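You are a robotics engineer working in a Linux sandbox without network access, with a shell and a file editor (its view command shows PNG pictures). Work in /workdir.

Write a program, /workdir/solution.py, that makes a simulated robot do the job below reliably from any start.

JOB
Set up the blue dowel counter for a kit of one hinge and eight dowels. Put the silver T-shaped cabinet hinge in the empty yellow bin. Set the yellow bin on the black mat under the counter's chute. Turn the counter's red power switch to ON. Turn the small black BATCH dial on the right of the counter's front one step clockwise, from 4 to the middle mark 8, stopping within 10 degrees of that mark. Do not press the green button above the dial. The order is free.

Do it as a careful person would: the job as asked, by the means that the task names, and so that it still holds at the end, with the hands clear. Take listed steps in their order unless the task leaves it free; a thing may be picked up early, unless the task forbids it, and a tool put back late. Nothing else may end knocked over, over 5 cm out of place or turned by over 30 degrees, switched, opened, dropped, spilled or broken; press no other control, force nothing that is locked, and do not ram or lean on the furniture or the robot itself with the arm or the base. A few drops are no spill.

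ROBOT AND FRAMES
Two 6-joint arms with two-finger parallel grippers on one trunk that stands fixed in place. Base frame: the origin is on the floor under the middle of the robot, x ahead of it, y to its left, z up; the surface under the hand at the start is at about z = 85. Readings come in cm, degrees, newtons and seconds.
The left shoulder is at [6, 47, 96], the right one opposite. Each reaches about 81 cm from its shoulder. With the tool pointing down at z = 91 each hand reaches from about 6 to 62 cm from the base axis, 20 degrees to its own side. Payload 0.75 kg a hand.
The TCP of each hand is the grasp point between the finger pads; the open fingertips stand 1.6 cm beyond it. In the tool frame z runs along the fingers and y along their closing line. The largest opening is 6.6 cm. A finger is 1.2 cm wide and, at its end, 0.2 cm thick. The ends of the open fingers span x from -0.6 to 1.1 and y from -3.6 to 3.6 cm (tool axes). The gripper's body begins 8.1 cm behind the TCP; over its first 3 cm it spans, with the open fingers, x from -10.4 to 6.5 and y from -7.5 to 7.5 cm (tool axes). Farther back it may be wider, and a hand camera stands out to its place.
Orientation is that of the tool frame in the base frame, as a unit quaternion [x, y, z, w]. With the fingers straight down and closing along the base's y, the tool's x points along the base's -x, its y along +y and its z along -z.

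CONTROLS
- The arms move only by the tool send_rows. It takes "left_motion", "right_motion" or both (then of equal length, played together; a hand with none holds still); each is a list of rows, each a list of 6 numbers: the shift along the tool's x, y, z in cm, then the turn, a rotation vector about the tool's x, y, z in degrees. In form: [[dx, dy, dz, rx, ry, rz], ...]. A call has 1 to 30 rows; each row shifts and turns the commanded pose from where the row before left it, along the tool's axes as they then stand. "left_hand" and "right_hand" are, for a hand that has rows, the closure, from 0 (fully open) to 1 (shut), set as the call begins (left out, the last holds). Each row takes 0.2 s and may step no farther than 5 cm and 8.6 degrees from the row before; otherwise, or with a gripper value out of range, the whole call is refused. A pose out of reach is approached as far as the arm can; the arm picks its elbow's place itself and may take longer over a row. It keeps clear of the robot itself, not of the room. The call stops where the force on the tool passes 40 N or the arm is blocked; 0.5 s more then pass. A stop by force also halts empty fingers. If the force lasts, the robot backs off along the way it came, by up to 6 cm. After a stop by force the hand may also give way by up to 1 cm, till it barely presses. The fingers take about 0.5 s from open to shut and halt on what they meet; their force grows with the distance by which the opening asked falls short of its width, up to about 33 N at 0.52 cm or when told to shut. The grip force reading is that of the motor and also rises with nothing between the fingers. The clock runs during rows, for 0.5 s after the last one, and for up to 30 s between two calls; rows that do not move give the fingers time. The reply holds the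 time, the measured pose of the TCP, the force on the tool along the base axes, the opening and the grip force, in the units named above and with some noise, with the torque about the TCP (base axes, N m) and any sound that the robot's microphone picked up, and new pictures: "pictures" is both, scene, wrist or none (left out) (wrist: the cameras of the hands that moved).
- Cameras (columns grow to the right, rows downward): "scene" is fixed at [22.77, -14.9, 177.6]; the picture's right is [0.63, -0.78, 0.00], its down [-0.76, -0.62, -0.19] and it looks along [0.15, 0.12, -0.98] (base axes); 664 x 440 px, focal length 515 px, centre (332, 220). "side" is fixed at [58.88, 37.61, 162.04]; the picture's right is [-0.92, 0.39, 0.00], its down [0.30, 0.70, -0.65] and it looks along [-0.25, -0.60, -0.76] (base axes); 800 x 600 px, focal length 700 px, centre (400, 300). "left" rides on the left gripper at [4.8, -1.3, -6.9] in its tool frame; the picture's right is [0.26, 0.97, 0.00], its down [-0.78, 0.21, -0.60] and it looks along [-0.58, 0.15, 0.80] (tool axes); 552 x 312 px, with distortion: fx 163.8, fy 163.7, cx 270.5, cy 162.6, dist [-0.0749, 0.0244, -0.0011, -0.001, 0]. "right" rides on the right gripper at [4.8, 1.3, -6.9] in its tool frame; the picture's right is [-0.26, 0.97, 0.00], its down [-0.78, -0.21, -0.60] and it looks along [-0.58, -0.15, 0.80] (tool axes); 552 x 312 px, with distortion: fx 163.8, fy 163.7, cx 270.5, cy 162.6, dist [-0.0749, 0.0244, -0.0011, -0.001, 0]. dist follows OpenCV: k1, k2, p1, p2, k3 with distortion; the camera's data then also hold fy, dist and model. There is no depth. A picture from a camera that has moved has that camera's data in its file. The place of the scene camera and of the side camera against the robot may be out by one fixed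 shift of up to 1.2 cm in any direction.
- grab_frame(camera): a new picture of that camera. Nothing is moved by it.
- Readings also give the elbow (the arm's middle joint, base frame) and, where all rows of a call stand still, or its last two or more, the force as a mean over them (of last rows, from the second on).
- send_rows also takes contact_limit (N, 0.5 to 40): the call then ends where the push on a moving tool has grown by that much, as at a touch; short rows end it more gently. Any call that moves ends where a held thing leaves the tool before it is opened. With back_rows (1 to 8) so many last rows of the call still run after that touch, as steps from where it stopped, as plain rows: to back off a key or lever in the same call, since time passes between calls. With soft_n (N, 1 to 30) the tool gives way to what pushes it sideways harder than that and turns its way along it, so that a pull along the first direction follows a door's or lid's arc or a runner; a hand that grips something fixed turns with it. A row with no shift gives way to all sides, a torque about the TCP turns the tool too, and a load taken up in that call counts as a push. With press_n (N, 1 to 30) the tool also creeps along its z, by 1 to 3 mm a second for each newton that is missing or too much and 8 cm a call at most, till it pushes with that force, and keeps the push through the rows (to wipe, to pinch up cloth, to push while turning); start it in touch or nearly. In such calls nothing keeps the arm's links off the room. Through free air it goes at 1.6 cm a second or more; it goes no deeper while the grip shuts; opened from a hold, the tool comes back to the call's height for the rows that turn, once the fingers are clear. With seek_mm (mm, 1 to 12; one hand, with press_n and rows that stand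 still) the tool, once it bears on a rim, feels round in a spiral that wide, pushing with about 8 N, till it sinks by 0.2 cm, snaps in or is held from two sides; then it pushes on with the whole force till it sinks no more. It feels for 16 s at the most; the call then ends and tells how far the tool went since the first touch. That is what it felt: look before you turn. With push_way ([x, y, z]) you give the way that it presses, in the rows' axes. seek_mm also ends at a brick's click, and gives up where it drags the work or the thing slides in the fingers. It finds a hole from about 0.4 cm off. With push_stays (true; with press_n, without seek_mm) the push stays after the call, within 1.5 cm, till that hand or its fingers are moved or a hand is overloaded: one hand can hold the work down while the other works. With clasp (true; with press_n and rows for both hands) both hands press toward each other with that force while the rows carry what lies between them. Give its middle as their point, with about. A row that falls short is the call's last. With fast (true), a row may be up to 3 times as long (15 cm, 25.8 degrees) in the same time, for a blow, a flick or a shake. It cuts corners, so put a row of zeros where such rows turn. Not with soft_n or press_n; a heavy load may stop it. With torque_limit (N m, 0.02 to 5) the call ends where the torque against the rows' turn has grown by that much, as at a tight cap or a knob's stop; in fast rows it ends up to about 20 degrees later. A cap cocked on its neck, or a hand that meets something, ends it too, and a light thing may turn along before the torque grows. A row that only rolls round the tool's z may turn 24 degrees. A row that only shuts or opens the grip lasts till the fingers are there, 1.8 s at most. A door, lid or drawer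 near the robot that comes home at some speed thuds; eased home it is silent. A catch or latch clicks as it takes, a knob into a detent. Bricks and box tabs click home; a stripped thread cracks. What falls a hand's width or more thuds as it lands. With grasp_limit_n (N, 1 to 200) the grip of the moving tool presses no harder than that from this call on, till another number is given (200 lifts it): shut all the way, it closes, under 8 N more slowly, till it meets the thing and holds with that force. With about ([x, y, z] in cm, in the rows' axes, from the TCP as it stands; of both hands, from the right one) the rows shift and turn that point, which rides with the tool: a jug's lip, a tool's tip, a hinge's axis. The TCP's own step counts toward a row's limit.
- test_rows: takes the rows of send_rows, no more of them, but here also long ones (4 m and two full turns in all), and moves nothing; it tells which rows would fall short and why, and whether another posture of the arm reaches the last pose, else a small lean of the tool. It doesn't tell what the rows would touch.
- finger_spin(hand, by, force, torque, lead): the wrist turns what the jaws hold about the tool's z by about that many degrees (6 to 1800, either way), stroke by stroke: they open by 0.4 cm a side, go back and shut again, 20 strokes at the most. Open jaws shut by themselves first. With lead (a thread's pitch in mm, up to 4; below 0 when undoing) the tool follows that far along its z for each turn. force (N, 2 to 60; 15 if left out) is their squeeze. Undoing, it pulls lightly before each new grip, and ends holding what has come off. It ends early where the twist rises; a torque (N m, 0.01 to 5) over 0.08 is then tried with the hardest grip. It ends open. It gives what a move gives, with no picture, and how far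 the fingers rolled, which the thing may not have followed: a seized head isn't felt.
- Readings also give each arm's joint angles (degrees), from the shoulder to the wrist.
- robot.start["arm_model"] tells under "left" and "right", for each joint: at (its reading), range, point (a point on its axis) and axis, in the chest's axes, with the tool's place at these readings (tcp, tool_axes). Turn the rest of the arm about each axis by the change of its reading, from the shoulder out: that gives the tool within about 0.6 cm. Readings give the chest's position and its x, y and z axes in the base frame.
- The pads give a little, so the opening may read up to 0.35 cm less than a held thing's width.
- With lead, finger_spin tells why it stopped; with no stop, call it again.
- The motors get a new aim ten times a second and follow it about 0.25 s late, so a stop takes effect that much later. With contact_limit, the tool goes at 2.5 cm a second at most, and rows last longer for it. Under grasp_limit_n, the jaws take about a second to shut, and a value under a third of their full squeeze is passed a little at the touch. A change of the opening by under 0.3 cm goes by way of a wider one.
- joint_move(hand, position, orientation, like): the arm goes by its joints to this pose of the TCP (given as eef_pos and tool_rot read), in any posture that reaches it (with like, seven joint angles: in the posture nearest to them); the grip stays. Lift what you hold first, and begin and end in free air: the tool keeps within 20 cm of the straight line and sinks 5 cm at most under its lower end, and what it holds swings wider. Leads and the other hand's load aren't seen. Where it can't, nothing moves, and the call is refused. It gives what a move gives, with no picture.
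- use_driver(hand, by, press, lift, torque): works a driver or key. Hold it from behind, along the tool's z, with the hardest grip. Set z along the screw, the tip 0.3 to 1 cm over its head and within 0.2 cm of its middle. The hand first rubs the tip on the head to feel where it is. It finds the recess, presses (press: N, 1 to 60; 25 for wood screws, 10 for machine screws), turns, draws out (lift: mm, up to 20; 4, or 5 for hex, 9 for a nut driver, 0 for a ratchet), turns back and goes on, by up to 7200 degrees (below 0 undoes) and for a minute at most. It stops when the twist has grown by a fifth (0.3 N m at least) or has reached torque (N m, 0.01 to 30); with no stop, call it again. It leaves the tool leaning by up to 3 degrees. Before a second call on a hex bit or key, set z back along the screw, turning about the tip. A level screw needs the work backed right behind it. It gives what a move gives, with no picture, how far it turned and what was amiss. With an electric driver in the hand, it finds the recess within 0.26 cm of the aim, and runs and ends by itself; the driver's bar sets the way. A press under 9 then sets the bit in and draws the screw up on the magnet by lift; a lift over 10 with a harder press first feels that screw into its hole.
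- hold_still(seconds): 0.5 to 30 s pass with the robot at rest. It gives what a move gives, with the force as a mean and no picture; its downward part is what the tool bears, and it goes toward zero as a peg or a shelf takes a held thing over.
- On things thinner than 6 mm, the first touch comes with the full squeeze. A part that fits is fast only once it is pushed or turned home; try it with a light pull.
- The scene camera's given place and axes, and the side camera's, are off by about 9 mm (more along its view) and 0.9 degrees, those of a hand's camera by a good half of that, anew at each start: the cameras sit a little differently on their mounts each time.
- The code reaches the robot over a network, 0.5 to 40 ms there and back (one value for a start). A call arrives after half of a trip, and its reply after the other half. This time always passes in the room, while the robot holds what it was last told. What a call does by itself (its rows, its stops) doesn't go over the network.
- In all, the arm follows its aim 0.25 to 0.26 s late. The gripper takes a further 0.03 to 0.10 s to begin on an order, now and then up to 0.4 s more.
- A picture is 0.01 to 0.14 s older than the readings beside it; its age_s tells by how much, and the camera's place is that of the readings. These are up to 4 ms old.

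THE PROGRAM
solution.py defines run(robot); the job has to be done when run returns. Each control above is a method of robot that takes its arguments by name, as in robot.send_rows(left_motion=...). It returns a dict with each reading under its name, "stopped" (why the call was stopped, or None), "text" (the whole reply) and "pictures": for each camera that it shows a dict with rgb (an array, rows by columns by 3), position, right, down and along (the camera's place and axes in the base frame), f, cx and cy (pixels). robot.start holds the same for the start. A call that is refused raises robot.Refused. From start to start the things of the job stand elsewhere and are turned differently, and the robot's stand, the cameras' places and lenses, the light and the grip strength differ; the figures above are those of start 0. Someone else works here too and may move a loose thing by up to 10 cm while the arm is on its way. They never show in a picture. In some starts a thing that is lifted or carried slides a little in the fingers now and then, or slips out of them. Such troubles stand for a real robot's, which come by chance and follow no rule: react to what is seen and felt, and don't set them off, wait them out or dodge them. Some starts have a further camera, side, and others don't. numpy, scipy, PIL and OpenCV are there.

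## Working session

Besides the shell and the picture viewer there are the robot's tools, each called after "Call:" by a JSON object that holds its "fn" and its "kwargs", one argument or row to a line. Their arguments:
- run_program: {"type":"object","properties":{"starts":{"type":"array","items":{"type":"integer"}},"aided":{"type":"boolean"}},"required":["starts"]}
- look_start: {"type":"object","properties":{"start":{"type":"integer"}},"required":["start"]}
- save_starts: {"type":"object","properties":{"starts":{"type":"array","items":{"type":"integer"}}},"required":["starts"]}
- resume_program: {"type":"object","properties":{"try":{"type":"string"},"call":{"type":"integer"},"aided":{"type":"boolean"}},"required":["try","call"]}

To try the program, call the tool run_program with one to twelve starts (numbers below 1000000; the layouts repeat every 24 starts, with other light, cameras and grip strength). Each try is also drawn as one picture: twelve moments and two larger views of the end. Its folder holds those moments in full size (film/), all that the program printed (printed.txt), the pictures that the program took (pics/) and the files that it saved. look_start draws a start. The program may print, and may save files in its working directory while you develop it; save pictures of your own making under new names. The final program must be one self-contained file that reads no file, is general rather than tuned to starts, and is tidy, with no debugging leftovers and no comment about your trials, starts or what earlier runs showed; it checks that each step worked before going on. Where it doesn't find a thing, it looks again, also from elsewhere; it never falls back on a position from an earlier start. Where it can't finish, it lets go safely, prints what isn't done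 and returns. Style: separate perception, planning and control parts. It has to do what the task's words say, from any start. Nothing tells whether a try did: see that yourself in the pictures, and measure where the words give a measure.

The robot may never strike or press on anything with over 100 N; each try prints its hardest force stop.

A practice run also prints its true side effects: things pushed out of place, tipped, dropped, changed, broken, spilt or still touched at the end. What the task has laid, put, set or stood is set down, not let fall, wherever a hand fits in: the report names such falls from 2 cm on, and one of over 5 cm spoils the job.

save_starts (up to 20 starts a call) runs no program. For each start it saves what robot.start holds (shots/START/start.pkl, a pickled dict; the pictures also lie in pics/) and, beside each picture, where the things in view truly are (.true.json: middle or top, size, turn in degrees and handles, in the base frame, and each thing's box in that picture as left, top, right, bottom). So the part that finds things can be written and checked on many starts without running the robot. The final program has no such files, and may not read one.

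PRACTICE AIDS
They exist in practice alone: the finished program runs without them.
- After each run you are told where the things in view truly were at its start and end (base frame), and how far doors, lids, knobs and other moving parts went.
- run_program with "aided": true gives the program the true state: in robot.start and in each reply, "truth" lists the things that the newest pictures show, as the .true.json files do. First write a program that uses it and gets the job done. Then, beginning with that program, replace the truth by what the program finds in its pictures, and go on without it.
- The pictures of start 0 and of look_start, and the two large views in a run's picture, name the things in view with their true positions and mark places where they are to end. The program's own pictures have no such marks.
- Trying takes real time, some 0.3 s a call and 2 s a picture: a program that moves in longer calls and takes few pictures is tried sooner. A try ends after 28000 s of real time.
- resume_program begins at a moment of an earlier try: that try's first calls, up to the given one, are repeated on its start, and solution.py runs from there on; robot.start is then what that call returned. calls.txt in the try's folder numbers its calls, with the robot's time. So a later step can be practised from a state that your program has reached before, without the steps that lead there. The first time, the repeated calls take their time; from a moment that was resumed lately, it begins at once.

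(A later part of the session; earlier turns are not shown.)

```bash
cd /workdir/dev; ls; wc -l src/*; cat src/60_job.py
```

```text
D.pkl
build.py
c1.py
calib.py
common.py
devlog.py
ed.py
ev.py
ev0.pkl
ev1.pkl
evs.py
f1.pkl
f1.py
fing.py
h1.py
h2.py
h3.py
kin0.py
m0.jpg
m1.jpg
m1.png
mk.py
noside.py
o0.txt
o1.txt
poses.pkl
src
src_bak1
summ.py
sv
t1.py
t10.py
t11.py
t12.py
t13.py
t2.py
t3.py
t4.py
t5.py
t6.py
t7.py
t8.py
t9.py
vw.py
  140 src/10_geometry.py
   93 src/20_shapes.py
   77 src/25_chain.py
  116 src/30_view.py
   22 src/31_fingers.py
   66 src/32_register.py
  162 src/34_things.py
   58 src/36_calibration.py
  426 src/40_planning.py
  231 src/50_control.py
  259 src/60_job.py
 1650 total
# ----------------------------------------------------------------------- job

LOOKOUT = np.r_[50.0, PARKED[1:]]
SEARCH_SPOTS = [(-9, 0, 4), (-12, 24, 2), (-12, -18, 2), (0, 34, 2)]

Step = namedtuple("Step", "task is_done act tries")


class Watch:
    """Keeps the layout up to date from the cameras. Seen are the things that the newest look showed."""

    def __init__(self, link, hands):
        self.link, self.hands = link, hands
        self.cameras, self.layout, self.seen = {}, Layout(), set()

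    def arm_parts(self):
        return [box for hand in self.hands for box in hand.parts()]

    def place_cameras(self):
        """Register the fixed cameras that agree on where the counter is. Gives the base's pose, or None."""
        bases = []
        for name in sorted(set(self.link.robot.start["pictures"]) - {"left", "right"}):
            view = self.link.picture(name)
            base = find_counter(view, self.arm_parts(), 0.8)
            if base is not None and (not bases or separation(base, bases[0])[0] < 5):
                self.cameras[name] = view.pose
                bases.append(base)
        if not bases:
            return None
        return frame(np.mean(bases, 0)[:3, 3], (0, 0, np.mean([yaw_of(base) for base in bases])))

    def fixed_views(self):
        views = [self.link.picture(name) for name in self.cameras]
        for view, pose in zip(views, self.cameras.values()):
            view.pose, view.screens = pose, self.arm_parts()
        return views

    def things(self):
        shapes = [([BIN_BULK], self.layout.bin), (HINGE, self.layout.hinge)]
        return [box for shape, pose in shapes if pose is not None for box in place(shape, pose)]

    def hand_view(self, hand):
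        return hand.look(blind(self.things(), 0.6))

    def note_bin(self, views):
        pose = find_bin(views, self.layout.bin)
        if pose is not None:
            if self.layout.stowed:
                self.layout = self.layout._replace(hinge=self.layout.change(BinCargo, pose) @ self.layout.hinge)
            self.layout = self.layout._replace(bin=pose)
            self.seen.add(BinCargo)

    def note_hinge(self, views):
        pose = find_hinge(views, self.layout.bin, self.layout.hinge)
        if pose is not None:
            self.layout = self.layout._replace(hinge=pose)
            self.seen.add(HingeCargo)

    def note_mishap(self, tool):
        self.layout = self.layout._replace(mishaps=(*self.layout.mishaps, tool))

    def survey(self, hand=None):
        """Look with the fixed cameras and with that of a hand. With no hand in the way, map the clutter too."""
        views = ([self.hand_view(hand)] if hand else []) + self.fixed_views()
        self.seen = set()
        self.note_bin(views)
        self.note_hinge(views)
        if hand is None:
            self.layout = self.layout._replace(clutter=find_clutter(views, self.things()))


class Job:
    """Works through the steps, looking before each try at what is still to do."""

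    def __init__(self, robot):
        self.link = Link(robot)
        self.hands = [Hand(self.link, side) for side in ("left", "right")]
        self.watch = Watch(self.link, self.hands)
        self.base, self.set_knobs, self.tries = None, [], Counter()
        self.steps = [
            Step("turn the batch dial to 8", lambda: DIAL in self.set_knobs, partial(self.turn, DIAL), 3),
            Step("put the hinge in the bin", self.hinge_is_stowed, partial(self.move, HingeCargo), 10),
            Step("set the bin on the mat", self.bin_is_placed, partial(self.move, BinCargo), 8),
            Step("turn the power switch on", lambda: SWITCH in self.set_knobs, partial(self.turn, SWITCH), 3)]

    @property
    def layout(self):
        return self.watch.layout

    def hinge_is_stowed(self):
        return HingeCargo in self.watch.seen and self.layout.stowed

    def bin_is_placed(self):
        return BinCargo in self.watch.seen and stands_in_place(self.layout.bin)

    def find_station(self):
        """Take the arms out of the cameras' way and find the counter, if need be with a hand's camera."""
        for hand in self.hands:
            hand.swing(np.r_[hand.q[0], PARKED[1:]], PARKED)
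        base = self.watch.place_cameras()
        for hand in self.hands:
            if base is None:
                hand.swing(LOOKOUT)
                base = find_counter(self.link.picture(hand.side), blind(place(finger_boxes(hand.gap), hand.tool), 0.3), 6)
                hand.swing(PARKED)
        if base is None:
            raise Setback("the counter isn't seen")
        self.base = base
        for hand in self.hands:
            hand.calibration = Calibration(hand.chain, base)

    def park(self, but=None):
        for hand in self.hands:
            if hand is not but and np.abs(hand.q - PARKED).max() > 5:
                hand.travel(PARKED, self.layout.room())

    def calibrate(self, hand):
        """Learn where a hand truly is, from its camera's views of the counter."""
        self.park()
        hand.find_mount()
        hand.calibration = Calibration(hand.chain, self.base)
        for q in plan_viewpoints(hand, SEARCH_SPOTS[0], self.layout.room()):
            hand.travel(q, self.layout.room())
            self.watch.hand_view(hand)
            if hand.calibration.ready:
                return

    def look_round(self):
        """Find the bin and the hinge; what the fixed cameras don't show is sought with the hands' cameras."""
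        self.watch.survey()
        for spot in SEARCH_SPOTS:
            for hand in sorted(self.hands, key=lambda hand: not hand.calibration.ready):
                for q in plan_viewpoints(hand, spot, self.layout.room())[:2] if len(self.watch.seen) < 2 else []:
                    if not hand.calibration.ready:
                        self.calibrate(hand)
                    if hand.calibration.ready and len(self.watch.seen) < 2:
                        self.park(but=hand)
                        hand.travel(q, self.layout.room())
                        self.watch.survey(hand)

    def prepare(self, planner, thing):
        """A plan for a calibrated hand, with the other hand out of the way."""
        hands = list(self.hands)
        while True:
            plan = planner(hands, thing, self.layout)
            if plan.cost == np.inf:
                raise Setback(f"no hand can get at {thing.name}")
            if plan.arm.calibration.ready:
                self.park(but=plan.arm)
                return plan
            self.calibrate(plan.arm)
            if not plan.arm.calibration.ready:
                hands.remove(plan.arm)

    def approach(self, plan):
        """Bring the hand before its grasp, looking on the way. Gives the plan as it fits what is seen from there."""
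        hand, cargo = plan.arm, plan.cargo
        hand.grip(cargo.open_gap)
        for aloof in (True, False):
            q, planned = hand.posture(backed_off(plan.grasp.tool, cargo.stand_off)), self.layout
            hand.travel(drawn_back(hand, q) if aloof else q, self.layout.room())
            self.watch.survey(hand)
            plan = adapt(plan, planned, self.layout)
            if plan.cost == np.inf:
                break
        return plan

    def move(self, cargo):
        for _ in range(3):
            if not {cargo, BinCargo} <= self.watch.seen:
                break
            plan = self.approach(self.prepare(plan_move, cargo))
            if plan.cost < np.inf and plan.cargo in self.watch.seen:
                return self.transfer(plan)
        raise Setback(f"{cargo.name} or its goal isn't seen where the hand can get at it")

    def transfer(self, plan):
        hand, cargo = plan.arm, plan.cargo
        try:
            hand.pick(cargo, plan.grasp.tool)
            self.deliver(plan)
        except Setback:
            self.watch.note_mishap(hand.tool)
            if hand.holds(cargo):
                hand.put_back(plan)
            raise
        finally:
            hand.let_go(cargo.release_gap, cargo.stand_off, self.layout.room(cargo))

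    def deliver(self, plan):
        """Carry the held thing over its goal and set it down; the hinge follows a bin that has been moved."""
        hand = plan.arm
        for _ in range(3):
            hand.carry(plan, plan.route[1:-1])
            planned = self.layout
            if plan.cargo is HingeCargo:
                self.watch.note_bin([self.watch.hand_view(hand)] + self.watch.fixed_views())
            if not has_moved(BinCargo, planned.bin, self.layout.bin, 0.8):
                hand.lower(plan, plan.route[-1])
                self.watch.layout = self.layout.after(plan)
                return
            goals = plan.cargo.goals(self.layout.bin) if planned.after(plan).stowed else [(0, plan.route[-1])]
            plan = reroute(plan, hand.tool, goals, self.layout)
            if plan.route is None:
                break
        raise Setback("the bin isn't where the hinge can be taken")

    def read_pointer(self, hand, knob, grip_at, roll):
        hand.grip(FULL_GAP)
        for distance in (5, 3.5, 7):
            hand.glide([grip_at(roll, distance)], 5)
            angle = read_knob(self.watch.hand_view(hand), knob)
            if angle is not None:
                return angle
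        return None

    def turn(self, knob):
        """Turn a knob till its pointer is seen at the mark or, where the pointer can't be made out, felt there."""
        _, hand, bend, lean = self.prepare(plan_turn, knob)
        grip_at = partial(knob_grip, knob, lean)
        hand.grip(FULL_GAP)
        hand.travel(hand.posture(grip_at(knob.rest, 11), bend), self.layout.room())
        self.watch.hand_view(hand)
        angle = self.read_pointer(hand, knob, grip_at, knob.rest)
        is_set = angle is not None and abs(angle - knob.wanted) <= knob.tolerance
        if not is_set:
            felt = hand.twist(grip_at, knob.rest if angle is None else angle, knob.wanted)
            angle = self.read_pointer(hand, knob, grip_at, knob.wanted)
            is_set = felt if angle is None else abs(angle - knob.wanted) <= knob.tolerance
        hand.glide([backed_off(hand.tool, 6)])
        if not is_set:
            raise Setback(f"{knob.name} isn't at its mark")
        self.set_knobs.append(knob)

    def advance(self):
        """Clear the hands, look, and try the first step that is still open. Tells whether one was."""
        if self.base is None:
            self.find_station()
        self.park()
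        self.look_round()
        for step in self.steps:
            if not step.is_done() and self.tries[step.task] < step.tries:
                self.tries[step.task] += 1
                step.act()
                return True
        self.park()
        return False


def run(robot):
    job = Job(robot)
    for _ in range(sum(step.tries for step in job.steps) + 6):
        try:
            if not job.advance():
                break
        except Setback as setback:
            print(f"Setback: {setback}.")
    for step in job.steps:
        print("Done:" if step.is_done() else "Not done:", step.task)
```

```bash
cd /workdir/dev; cat src/50_control.py
```

```text
# ------------------------------------------------------------------- control

class Setback(Exception):
    """A step went wrong in a way that a new look and a new try may mend."""


class Link:
    """The robot and its newest readings."""

    def __init__(self, robot):
        self.robot, self.readings = robot, robot.start

    def call(self, control, **arguments):
        try:
            return getattr(self.robot, control)(**arguments)
        except self.robot.Refused as refusal:
            raise Setback(f"{control} was refused: {refusal}") from None

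    def move(self, control, **arguments):
        self.readings = self.call(control, **arguments)
        return self.readings["stopped"]

    def picture(self, camera):
        return View(self.call("grab_frame", camera=camera)["pictures"][camera])


class Hand(Arm):
    """Drives an arm. Its joints are soft, so each is aimed beyond its goal by its sag and its friction."""

    SAG = np.array([0, 0.22, 0.14, 0.3, 0.3, 0])
    FRICTION = np.array([0.22, 0.5, 0.42, 0.32, 0.2, 0.4])
    FRICTION_PER_LOAD = np.array([0, 0.09, 0, 0, 0, 0])

    def __init__(self, link, side):
        start = link.readings
        super().__init__(side, Chain(start["arm_model"][side], start["chest position"]), np.eye(4))
        self.link = link
        self.aim = self.read_pose()
        self.mount = inverse(self.aim) @ link.picture(side).given
        self.heading, self.trim, self.friction = np.zeros(6), np.zeros(6), self.FRICTION

    def read(self, name):
        return self.link.readings[f"{self.side}_{name}"]

    def read_pose(self):
        return frame(self.read("eef_pos"), Rotation.from_quat(self.read("tool_rot")).as_rotvec(degrees=True))

    @property
    def q(self):
        return np.array(self.read("joint angles"))[Chain.MOVING]

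    @property
    def tool(self):
        return self.calibration.tool(self.q)

    @property
    def gap(self):
        return self.read("finger_gap")

    def led(self, q):
        torque = self.chain.burden(q)
        friction = self.friction + self.FRICTION_PER_LOAD * np.abs(torque)
        return q - self.SAG * torque + friction * self.heading + self.trim

    def head_for(self, q, origin):
        """Note which way each joint moves from the origin; gives the origin for the next step."""
        moves = np.abs(q - origin) > 0.07
        self.heading = np.where(moves, np.sign(q - origin), self.heading)
        return np.where(moves, q, origin)

    def send(self, aims, **options):
        for index in range(0, len(aims), 30):
            poses = [self.aim] + aims[index:index + 30]
            steps = [inverse(a) @ b for a, b in zip(poses, poses[1:])]
            rows = [[*map(float, step[:3, 3]), *map(float, turn_of(step))] for step in steps]
            self.arrive(poses[-1], self.link.move("send_rows", **{f"{self.side}_motion": rows}, **options))

    def arrive(self, aim, stopped):
        self.aim = self.read_pose() if stopped else aim
        if stopped:
            raise Setback(f"the {self.side} arm stopped: {stopped}")

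    def follow(self, path, free=True):
        """Pass through a row of postures. In free air, what is missed at the end corrects later aims."""
        origin, aims = self.q, [self.aim]
        for q in path:
            origin = self.head_for(q, origin)
            aims += between(aims[-1], self.chain.tool(self.led(q)), 4.5, 8)
        self.send(aims[1:] + aims[-1:])
        if free:
            miss = np.clip(path[-1] - self.q, -1, 1)
            self.trim = np.clip(self.trim + 0.55 * miss, -2.5, 2.5)
            self.friction = np.clip(self.friction + 0.15 * miss * self.heading, 0, 2.5 * self.FRICTION)

    def leap(self, q):
        """Go to a nearby posture by the joints, which also takes the wrist through straight."""
        self.head_for(q, self.q)
        aim = self.chain.tool(self.led(q))
        try:
            stopped = self.link.move("joint_move", hand=self.side, position=aim[:3, 3].tolist(),
                                     orientation=Rotation.from_matrix(aim[:3, :3]).as_quat().tolist(),
                                     like=np.insert(q, 2, 0).tolist())
        except Setback:
            self.follow(self.sweep(self.q, q, 3, 6))
        else:
            self.arrive(aim, stopped)
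        if np.abs(self.q - q).max() > 12:
            raise Setback(f"the {self.side} arm didn't take the planned posture")

    def swing(self, *postures):
        for posture in postures:
            for q in self.sweep(self.q, posture, 20, 40):
                if abs(q[4]) > 5:
                    self.leap(q)

    def travel(self, posture, room):
        self.swing(*plan_travel(self, self.q, posture, room))

    def glide(self, tools, speed=8.0, free=True):
        """Move the tool in straight lines through these poses, at about this many cm a second."""
        path = self.track(through([self.tool] + tools, speed / 5, speed / 1.5), self.q[4])
        if path is None:
            raise Setback(f"the {self.side} arm can't follow the planned way")
        self.follow(path, free)

    def settle(self, tool):
        for _ in range(4):
            distance, angle = separation(self.tool, tool)
            if distance < 0.25 and angle < 1.5:
                return
            self.glide([tool], 4)
        if separation(self.tool, tool)[0] > 0.8:
            raise Setback(f"the {self.side} hand didn't get to its place")

    def posture(self, tool, bend=1):
        q = self.calibration.joints(tool, bend)
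        if q is None or self.chain.slack(q) < -3:
            raise Setback(f"the {self.side} arm doesn't reach the planned place")
        return q

    def grip(self, gap):
        self.send([self.aim] * 2, **{f"{self.side}_hand": float(np.clip(1 - gap / FULL_GAP, 0, 1))})

    def holds(self, cargo):
        return cargo.held_gaps[0] < self.gap < cargo.held_gaps[1]

    def check_hold(self, cargo):
        if not self.holds(cargo):
            raise Setback(f"{cargo.name} isn't in the fingers")

    def pick(self, cargo, tool):
        near = backed_off(tool, cargo.stand_off - 2.5)
        self.glide([backed_off(tool, cargo.stand_off), near], 5)
        self.settle(near)
        self.glide([backed_off(tool, 0.6)], 3)
        self.glide([tool, shifted(tool, (0, 0, -cargo.sink))], 2, free=False)
        self.grip(0)
        self.check_hold(cargo)

    def carry(self, plan, poses):
        tools = [pose @ plan.grasp.hold for pose in poses]
        self.glide(tools, 6)
        self.settle(tools[-1])
        self.check_hold(plan.cargo)

    def lower(self, plan, pose):
        """Bring a held thing gently down until it bears on the ground."""
        tool = pose @ plan.grasp.hold
        self.glide([shifted(tool, (0, 0, 1))], 4, free=False)
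        self.glide([shifted(tool, (0, 0, -0.3))], 2, free=False)

    def put_back(self, plan):
        way = through(plan.route[1:], 1.0, 5)[::-1] + [plan.route[1]]
        here = np.argmin([separation(pose @ plan.grasp.hold, self.tool)[0] for pose in way])
        self.carry(plan, way[here:])
        self.lower(plan, plan.route[0])

    def let_go(self, gap, distance, room):
        gap = max(gap, self.gap)
        self.grip(gap)
        self.glide([plan_retreat(self, self.q, gap, distance, room)], 5)

    def twist(self, grip_at, start, end):
        """Take a knob's blade at one angle and turn it to another. Tells whether the fingers felt it get there."""
        self.grip(KNOB_OPEN_GAP)
        try:
            for distance, speed in ((2.5, 4), (0, 3)):
                self.glide([grip_at(start, distance)], speed)
                self.settle(grip_at(start, distance))
            self.grip(0)
            self.glide([grip_at(end)], 6, free=False)
            return KNOB_HELD_GAPS[0] < self.gap < KNOB_HELD_GAPS[1] and separation(self.tool, grip_at(end))[1] < 5
        finally:
            self.grip(KNOB_OPEN_GAP)
            self.glide([backed_off(self.tool, 5)], 4)

    def parts(self):
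        """Blocks around the arm, for what it hides from the other cameras."""
        shoulder, elbow, wrist = self.calibration.skeleton(self.q)
        hand = place(hand_boxes(self.side) + finger_boxes(self.gap), self.tool)
        return blind(hand, 1.0) + [limb_box(shoulder, elbow, 5), limb_box(elbow, wrist, 5)]

    def find_mount(self):
        """Learn how the hand camera sits, from the open fingers before several backgrounds."""
        self.grip(FULL_GAP)
        views = []
        for waist, pitch in ((-20, 70), (-20, 31), (10, 60)):
            self.swing(np.r_[waist, PARKED[1:4], pitch, 0])
            views.append(self.link.picture(self.side))
        fit = fit_mount(views, self.mount, self.gap)
        if fit.support > 0.4:
            self.mount = fit.pose

    def look(self, screens=()):
        """A view from the hand camera. Where it shows the counter well, the arm's calibration learns from it."""
        view = self.link.picture(self.side)

        def seat():
            view.pose = self.tool @ self.mount
            view.screens = blind(place(finger_boxes(self.gap), self.tool), 0.1)

        seat()
        view.screens += list(screens)
        fit = register(view, (1.5, 1.5, 1.5, 4, 4, 4), 3 if self.calibration.ready else 14)
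        if fit.support > 0.6 and fit.count >= 25:
            doubt = 9 * fit.covariance + np.diag([0.08] * 3 + [0.25] * 3) ** 2
            self.calibration.learn(self.q, self.mount, view.pose, doubt)
        seat()
        return view
```

```bash
cd /workdir/dev; cat src/40_planning.py
```

```text
# ------------------------------------------------------------------ planning

DOWN = frame(turn=(0, 180, 0))
PARKED = np.array([-20.0, -30.0, 100.0, 0.0, 95.0, 0.0])
GROUND = [Box((-200, 200), (-200, 200), (-50, 0)), MAT]
# The arms stay high over the machines to either side of the work place.
NEIGHBOURS = [Box((-24, 60), (56, 150), (0, 12)), Box((-24, 60), (-150, -44), (0, 18))]

EASY_ENOUGH, HOPELESS = 9.0, 50.0

# A grasp has the tool's pose at the pick, and its pose in the frame of the thing once that is held.
Grasp = namedtuple("Grasp", "cost tool hold")
Transfer = namedtuple("Transfer", "cost arm cargo grasp route", defaults=(np.inf, None, None, None, None))
Turn = namedtuple("Turn", "cost arm bend lean", defaults=(np.inf, None, None, None))


class Room:
    """What the hand and its load have to keep clear of. Mishaps are tool poses at which a try went wrong."""

    def __init__(self, boxes, clutter, mishaps):
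        self.boxes = [BODY, HOPPER, CHUTE, BUTTON] + NEIGHBOURS + boxes
        self.clutter, self.mishaps = clutter, mishaps

    def misgiving(self, tool):
        return sum(2.5 * np.exp(-np.sum(np.divide(separation(tool, mishap), (4, 20)) ** 2)) for mishap in self.mishaps)

    def clearance(self, points, extra=()):
        low, high = points.min(0), points.max(0)
        nearest = 8.0
        boxes = self.boxes + list(extra)
        extents = np.array([box.extent for box in boxes])
        apart = norm(np.maximum(np.maximum(extents[:, 0] - high, low - extents[:, 1]), 0))
        for index in apart.argsort():
            if apart[index] <= max(nearest, 0):
                nearest = min(nearest, boxes[index].distance(points).min())
        if self.clutter is not None and low[2] < 8:
            cells = ((points[:, :2] - GRID[0, 0]) / CELL).T
            beside = ndimage.map_coordinates(self.clutter, cells, order=0, mode="constant", cval=99)
            nearest = min(nearest, np.hypot(beside, np.maximum(points[:, 2] - 3.5, 0)).min() + 0.55)
        return nearest


def crowding(clearance, least, ample):
    return np.inf if clearance < least else max(0, ample / max(clearance, 0.5) - 1) ** 2


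class Arm:
    """An arm as the planner knows it."""

    def __init__(self, side, chain, base):
        self.side, self.chain = side, chain
        self.calibration = Calibration(chain, base)
        self.skin = np.vstack([box.skin(1.5) for box in hand_boxes(side)])
        self.fingers = np.vstack([box.skin(1.5) for box in finger_boxes(0.02)])

    def finger_points(self, tool, gap):
        return apply(tool, self.fingers + np.sign(self.fingers) * [0, gap / 2, 0])

    def body_clearance(self, q, tool, room, extra=()):
        _, elbow, wrist = self.calibration.skeleton(q)
        forearm = np.linspace(wrist, elbow, 12)
        return min(room.clearance(apply(tool, self.skin), GROUND + list(extra)),
                   min(box.distance(forearm).min() for box in (BODY, HOPPER, CHUTE)) - 4.5)

    def strain(self, q):
        """The cost of a posture near a limit, or so stretched that the joints' friction reads as a great force."""
        slack = -1 if q is None else self.chain.slack(q)
        if slack < 0:
            return np.inf
        return (max(0, 22 - slack) / 10) ** 2 + (max(0, 52 + self.chain.crook - q[2]) / 13) ** 2

    def pose_cost(self, tool, gap, room, bend=1, extra=()):
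        """How awkward or tight a tool pose is; infinite if it can't be had."""
        q = self.calibration.joints(tool, bend)
        cost = self.strain(q)
        if cost < np.inf:
            cost += crowding(self.body_clearance(q, tool, room, extra), 0.8, 3.5)
        if cost < np.inf:
            cost += crowding(room.clearance(self.finger_points(tool, gap), extra), 0.3, 1.3) + room.misgiving(tool)
        return cost

    def track(self, tools, bend):
        """Joint angles along a row of tool poses, or None if the arm can't follow it."""
        path = []
        for tool in tools:
            q = self.calibration.joints(tool, bend)
            if q is None or self.chain.slack(q) < -3 or (path and np.abs(q - path[-1]).max() > 60):
                return None
            path.append(q)
        return path

    def sweep(self, start, end, step, swing):
        """Joint angles on the straight way after start, so close that the tool moves no more than this."""
        rough = [self.chain.tool(q) for q in np.linspace(start, end, 9)]
        count = 8 * max(max(np.divide(separation(a, b), (step, swing))) for a, b in zip(rough, rough[1:]))
        count = max(count, np.abs(end - start).max() / (1.5 * swing))
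        return list(np.linspace(start, end, int(count) + 2)[1:])


def backed_off(tool, distance):
    return tool @ frame((0, 0, -distance))


def through(poses, step, swing):
    return [pose for a, b in zip(poses, poses[1:]) for pose in between(a, b, step, swing)]


def drawn_back(arm, q):
    """A posture with the hand higher and farther from the counter, if the arm has one."""
    tool = arm.calibration.tool(q)
    home = arm.calibration.skeleton(q)[0] - tool[:3, 3]
    for shift in (5 * home / norm(home) + (-6, 0, 6), (-3, 0, 6), 3 * home / norm(home) + (0, 0, 4)):
        back = arm.calibration.joints(shifted(tool, shift), q[4])
        if arm.strain(back) < np.inf and np.abs(back - q).max() < 60:
            return back
    return q


def plan_retreat(arm, q, gap, distance, room):
    """Where to draw the opened fingers, keeping them in their own plane."""
    tool, options = arm.calibration.tool(q), []
    for angle, length in itertools.product(range(-75, 76, 15), (distance, 0.6 * distance, 0.2 * distance)):
        way = between(tool, tool @ frame(about_y(angle) @ (0, 0, -length)), 1.5, 10)
        path = arm.track(way, q[4])
        if path and way[-1][2, 3] > tool[2, 3] - 1:
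            free = np.array([arm.body_clearance(*place_on_way, room) for place_on_way in zip(path, way)])
            free[-1] = min(free[-1], 2 * room.clearance(arm.finger_points(way[-1], gap)))
            options.append(((angle / 20) ** 2 + 2 * (distance - length) + 3 * (np.maximum(1.5 - free, 0) ** 2).sum(),
                            way[-1]))
    return min(options, key=first, default=(0, tool))[1]


def plan_travel(arm, start, end, room):
    """Postures to pass on a roomy way between two postures, with an empty hand."""
    def tucked(q):
        return np.r_[q[0], PARKED[1:3], q[3:]]

    def leg_cost(a, b):
        cost = 1.0
        for q in arm.sweep(a, b, 4, 12):
            tool = arm.calibration.tool(q)
            free = min(arm.body_clearance(q, tool, room), room.clearance(arm.finger_points(tool, FULL_GAP), GROUND))
            cost += 1 + max(0, 6 - free) ** 3
        return cost

    stops = [start, drawn_back(arm, start), tucked(start), tucked(end), drawn_back(arm, end), end]
    ways = [(0.0, [])]
    for stop in stops[1:]:
        ways.append(min(((cost + leg_cost(last, stop), way + [stop]) for (cost, way), last in zip(ways, stops)),
                        key=first))
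    return ways[-1][1]


def plan_viewpoints(arm, target, room):
    """Postures from which the hand camera sees a point: the best first, each well apart from the others."""
    options = []
    for azimuth, tilt, distance, roll in itertools.product(range(-80, 81, 20), (20, 35, 50), (22, 30), (0, -60, 60)):
        tool = backed_off(frame(target, (0, 0, azimuth)) @ frame(turn=(0, 180 - tilt, 0)), distance)
        tool = tool @ frame(turn=(0, 0, roll))
        q = arm.calibration.joints(tool, 1)
        if arm.strain(q) > 1 or cast(tool[:3, 3], tool[None, :3, 2], COUNTER)[0][0] < distance - 1:
            continue
        if min(arm.body_clearance(q, tool, room), room.clearance(arm.finger_points(tool, FULL_GAP))) > 6.5:
            options.append((arm.strain(q) + (azimuth / 50) ** 2 + distance / 8 + abs(tilt - 40) / 30 + abs(roll) / 200,
                            tool, q))
    chosen = []
    for _, tool, q in sorted(options, key=first):
        if all(separation(tool, other)[1] > 50 for other, _ in chosen):
            chosen.append((tool, q))
    return [q for _, q in chosen]


def pinch(point, flip, pitch, roll=0):
    """Tool pose with the fingertips at a point and the jaws across x; pitch leans it along x, roll sideways."""
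    return frame(point, (roll, 0, 0)) @ frame(turn=(0, pitch, 0)) @ frame(turn=(0, 0, flip)) @ DOWN @ frame(-TIPS)


class HingeCargo:
    """The hinge is held across its arm, near its centre of weight, with the fingertips down on the ground."""

    name, shape, middle, period = "the hinge", HINGE, HINGE_MIDDLE, 360
    skin = np.vstack([box.skin(1.0) for box in HINGE])
    open_gap, release_gap, held_gaps = 3.8, 3.2, (0.9, 2.6)
    stand_off, sink = 4.5, 0.65

    @staticmethod
    def grasps(pose):
        for along, flip, pitch, roll in itertools.product((1.6, 0.2, -1.2), (0, 180), range(-56, 57, 7),
                                                          range(-24, 25, 6)):
            height = 0.35 + 0.4 * abs(np.sin(np.radians(pitch))) + 1.2 * abs(np.sin(np.radians(roll)))
            cost = (pitch / 45) ** 2 + (roll / 14) ** 2 + ((along - 1.8) / 1.5) ** 2
            yield Grasp(cost, pose @ pinch((along, 0, height), flip, pitch, roll),
                        pinch((along, 0, 0.35), flip, pitch))

    @staticmethod
    def laid(cost, middle):
        """Ways to lay it down around a middle: flat, or rolled so little that it settles by itself."""
        return [(cost + (roll / 14) ** 2, middle @ frame((0, 0, 0.02 * abs(roll)), (roll, 0, 0)) @ frame(-HINGE_MIDDLE))
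                for roll in (0, -16, 16)]

    @classmethod
    def goals(cls, bin_pose):
        """In the middle of the bin, and rather along it than across."""
        return [goal for yaw in range(0, 360, 20)
                for goal in cls.laid(np.sin(np.radians(yaw)) ** 2, bin_pose @ frame((0, 0, BIN_FLOOR), (0, 0, yaw)))]

    @classmethod
    def halts(cls, pose):
        """Open places on and beside the mat to lay it down for a new grip."""
        spots = ((0, 4), (0.5, -1), (1, -5), (1, 16), (1.5, 22), (2, -16))
        return [goal for (cost, y), yaw in itertools.product(spots, yaw_of(pose) + np.arange(-90, 91, 30))
                for goal in cls.laid(cost + abs(wrapped(yaw, 180)) / 40, at_rest(frame((-18, y, 0), (0, 0, yaw))))]

    @staticmethod
    def routes(start, goal):
        """Out from under the chute, then just over the ground or over the bin's wall."""
        exits = [(0, 0, 1), (-4, 0, 1), (-4, 0, 0), (-8, 0, 0.5), (-8, 0, 0), (-4, -3, 0.5), (-4, 3, 0.5), (-8, -3, 0)]
        for top, (back, aside, rise), share in itertools.product((2.0, goal[2, 3] + 6.2), exits, (0.15, 0.5)):
            up = shifted(start, (0, 0, np.clip(top - start[2, 3], 0, 1)))
            over = shifted(goal, (0, 0, top - goal[2, 3]))
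            out = shifted(up, (back, aside, rise * (top - up[2, 3])))
            midway = shifted(out @ frame(turn=share * turn_of(inverse(out) @ over)), share * (over - out)[:3, 3])
            midway[[0, 2], 3] = min(midway[0, 3], out[0, 3]), top
            if not back or apply(out, HINGE_MIDDLE)[0] > BENCH.bounds[0, 0]:
                yield [start, up, out, midway, over, goal]


class BinCargo:
    """The bin is held near the middle of a long wall."""

    name, shape, middle, period = "the bin", BIN_SIDES, np.zeros(3), 180
    skin = BIN_BULK.skin(2.0)
    open_gap, release_gap, held_gaps = 4.2, 2.4, (0.08, 0.9)
    stand_off, sink = 7.0, 0.0

    @staticmethod
    def grasps(pose):
        for wall, along, flip, pitch in itertools.product((-6.9, 6.9), (0, -1.5, 1.5, -3, 3), (0, 180),
                                                          range(-55, 56, 5)):
            hold = pinch((along, wall, 2.2), flip, pitch)
            yield Grasp((pitch / 50) ** 2 + (along / 1.7) ** 2, pose @ hold, hold)

    @staticmethod
    def goals(_):
        return [(cost, BIN_PLACE @ frame(turn=(0, 0, yaw + half)))
                for cost, yaw in ((0, 0), (2, -6), (2, 6), (6, 90)) for half in (0, 180)]

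    @staticmethod
    def halts(_):
        """Places beside the mat to set it down for a new grip."""
        return [((y - 19) / 6 + abs(yaw) / 30, frame((x, y, 0), (0, 0, yaw + half)))
                for x in (-11, -15) for y in (20, 24, 28, 32) for yaw in range(-50, 51, 25) for half in (0, 180)]

    @staticmethod
    def routes(start, goal):
        """Just over the bench and the mat, away from the counter while it turns."""
        top = MAT.bounds[2, 1] + 1.9
        up, over = (shifted(pose, (0, 0, top - pose[2, 3])) for pose in (start, goal))
        yield [start, up, over, goal]
        for front, share in itertools.product((-13.5, -16, -19), (0, 0.4)):
            out = shifted(up, (front - up[0, 3], share * (over[1, 3] - up[1, 3]), 0))
            yield [start, up, out, shifted(over, (min(0, front - over[0, 3]), 0, 0)), over, goal]


def nearest_twin(cargo, pose, like):
    """Of the poses in which a symmetric thing takes up the same room, the one that is turned most like another."""
    turn = yaw_of(like) - yaw_of(pose)
    return pose @ frame(turn=(0, 0, turn - wrapped(turn, cargo.period)))


def has_moved(cargo, before, now, leeway):
    distance, angle = separation(before, nearest_twin(cargo, now, before))
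    return distance > leeway or angle > 8 * leeway


class Layout(namedtuple("Layout", "bin hinge clutter mishaps", defaults=(None, None, None, ()))):
    """Where the loose things were last; None for one that hasn't been found yet."""

    def pose(self, cargo):
        return self.bin if cargo is BinCargo else self.hinge

    @property
    def stowed(self):
        return self.bin is not None and self.hinge is not None and holds_hinge(self.bin, self.hinge)

    def change(self, cargo, pose):
        """The least motion that takes a thing to this pose."""
        return nearest_twin(cargo, pose, self.pose(cargo)) @ inverse(self.pose(cargo))

    def after(self, plan):
        """The layout once a transfer is made. A hinge in the bin goes along with it."""
        if plan.cargo is HingeCargo:
            return self._replace(hinge=at_rest(plan.route[-1], HINGE_MIDDLE, self.bin))
        hinge = plan.route[-1] @ inverse(plan.route[0]) @ self.hinge if self.stowed else self.hinge
        return self._replace(bin=plan.route[-1], hinge=hinge)

    def room(self, moved=None, knobs=KNOB_SPACES):
        riders = [moved, HingeCargo] if moved is BinCargo and self.stowed else [moved]
        loose = [box for cargo in (BinCargo, HingeCargo) if cargo not in riders and self.pose(cargo) is not None
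                 for box in place(cargo.shape, self.pose(cargo))]
        return Room(loose + list(knobs), self.clutter, self.mishaps)


def route_cost(arm, cargo, hold, route, room, limit):
    """How tight and long a route is; infinite if it is blocked or dearer than the limit."""
    least = min(0.5, room.clearance(apply(route[0], cargo.skin)) - 0.2)
    for poses in (route[1:-1], through(route, 2.0, 8)):
        costs = []
        for pose in poses:
            costs.append(crowding(room.clearance(apply(pose, cargo.skin)), least, 1.6)
                         + arm.pose_cost(pose @ hold, np.mean(cargo.held_gaps), room))
            if 0.6 * costs[-1] >= limit:
                return np.inf
    if arm.track([pose @ hold for pose in [route[0]] + poses], 1) is None:
        return np.inf
    return 0.6 * max(costs) + np.mean(costs) + 0.03 * len(poses)


def rank_goals(arm, cargo, hold, goals, room):
    """The goals at which the hand can let go of a thing held like this, each with its cost."""
    ranked = []
    for cost, goal in goals:
        cost += arm.pose_cost(goal @ hold, cargo.release_gap, room)
        if cost < np.inf and room.clearance(apply(goal, cargo.skin)) > 0.6:
            cost += 0.3 * arm.pose_cost(backed_off(goal @ hold, cargo.stand_off), cargo.release_gap, room)
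            ranked.append((cost, goal))
    return ranked


def plan_carry(arm, cargo, grasp, ranked_goals, room, limit=np.inf):
    """The best goal and way there for a thing held by this grasp, as (cost, route); no route if over the limit."""
    start, best = grasp.tool @ inverse(grasp.hold), None
    ends = [(cost + separation(start, goal)[1] / 80, goal) for cost, goal in ranked_goals]
    for cost, goal in sorted(ends, key=first)[:4]:
        for route in cargo.routes(start, goal):
            if cost + 1.2 < limit:
                total = cost + route_cost(arm, cargo, grasp.hold, route, room, limit - cost - 0.5)
                if total < limit:
                    limit, best = total, route
    return limit, best


def plan_transfer(arms, cargo, goals, layout):
    """The best arm, grasp and route that take a thing to one of the goals; its cost is infinite if there is none."""
    pose, room = layout.pose(cargo), layout.room(cargo)
    near = place(cargo.shape, pose)
    picks = []
    for arm, grasp in itertools.product(arms, cargo.grasps(pose)):
        cost = grasp.cost + arm.pose_cost(grasp.tool, cargo.open_gap, room, extra=near)
        if cost < np.inf:
            cost += 0.5 * arm.pose_cost(backed_off(grasp.tool, cargo.stand_off), cargo.open_gap, room)
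        if cost < np.inf:
            picks.append((cost, arm, grasp))
    best, tried, ranked = Transfer(), 0, {}
    for cost, arm, grasp in sorted(picks, key=first):
        if cost + 1.2 > best.cost or tried > (60 if best.arm is None else 25):
            break
        key = arm, grasp.hold.tobytes()
        if key not in ranked:
            ranked[key] = rank_goals(arm, cargo, grasp.hold, goals, room)
        tried += any(cost + end + 1.2 < best.cost for end, _ in ranked[key])
        rest, route = plan_carry(arm, cargo, grasp, ranked[key], room, best.cost - cost)
        if route:
            best = Transfer(cost + rest, arm, cargo, grasp, route)
    return best


def plan_halt(arms, cargo, layout, shunned):
    halts = [(cost, pose) for cost, pose in cargo.halts(layout.pose(cargo))
             if all(has_moved(cargo, other.pose(cargo), at_rest(pose, cargo.middle), 2.5) for other in shunned)]
    return plan_transfer(arms, cargo, halts, layout)


def plan_move(arms, cargo, layout):
    """A transfer of a thing to its goal or, where that is tight or out of reach, one that makes this easier."""
    best = plan_transfer(arms, cargo, cargo.goals(layout.bin), layout)
    for shunted in dict.fromkeys((cargo, BinCargo)):
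        tried = [layout]
        while best.cost > EASY_ENOUGH and len(tried) < 4:
            stage = plan_halt(arms, shunted, layout, tried)
            if stage.cost + 4 >= best.cost:
                break
            tried.append(layout.after(stage))
            onward = plan_transfer(arms, cargo, cargo.goals(tried[-1].bin), tried[-1])
            best = min(best, stage._replace(cost=stage.cost + 1 + min(onward.cost, HOPELESS)), key=first)
    return best


def reroute(plan, tool, goals, layout):
    """A transfer with the same hold that sets out from another tool pose."""
    room, grasp = layout.room(plan.cargo), plan.grasp._replace(tool=tool)
    ranked = rank_goals(plan.arm, plan.cargo, grasp.hold, goals, room)
    cost, route = plan_carry(plan.arm, plan.cargo, grasp, ranked, room)
    return plan._replace(cost=cost + plan.arm.pose_cost(tool, plan.cargo.open_gap, room), grasp=grasp, route=route)


def adapt(plan, planned, layout):
    """A transfer made for one layout, fitted to a newer one; its cost is infinite if it needs planning anew."""
    cargo, goal = plan.cargo, plan.route[-1]
    if any(has_moved(thing, planned.pose(thing), layout.pose(thing), 1.5) for thing in (cargo, BinCargo)):
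        return Transfer()
    if cargo is HingeCargo and holds_hinge(planned.bin, goal):
        goal = planned.change(BinCargo, layout.bin) @ goal
    return reroute(plan, planned.change(cargo, layout.pose(cargo)) @ plan.grasp.tool, [(0, goal)], layout)


def knob_grip(knob, lean, angle, distance=0):
    """Tool pose that takes a knob's blade at this angle, or that far before it. The lean keeps it off the chute."""
    middle = (1.0 - KNOB_DEPTH, knob.y, KNOB_HEIGHT)
    return backed_off(frame(middle, lean) @ frame(turn=(angle, 0, 0)) @ frame(turn=(0, 90, 0)), 1.1 + distance)


def plan_turn(arms, knob, layout):
    """The arm, wrist bend and lean with which a knob can be turned through its marks."""
    room, options = layout.room(knobs=()), [Turn()]
    angles = np.linspace(knob.rest, knob.wanted + 5, 7)
    for arm, bend, down, inward in itertools.product(arms, (-1, 1), (0, 6, 12), (0, 4, 8)):
        lean = (0, down, -inward * np.sign(knob.y))
        tools = [knob_grip(knob, lean, angle) for angle in angles]
        way = [knob_grip(knob, lean, angles[0], 11)] + tools + [knob_grip(knob, lean, angles[-1], 11)]
        if arm.track(way, bend):
            cost = max(arm.pose_cost(tool, KNOB_OPEN_GAP, room, bend) for tool in way) + (np.hypot(down, inward) / 9) ** 2
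            options.append(Turn(cost, arm, bend, lean))
    return min(options, key=first)
```

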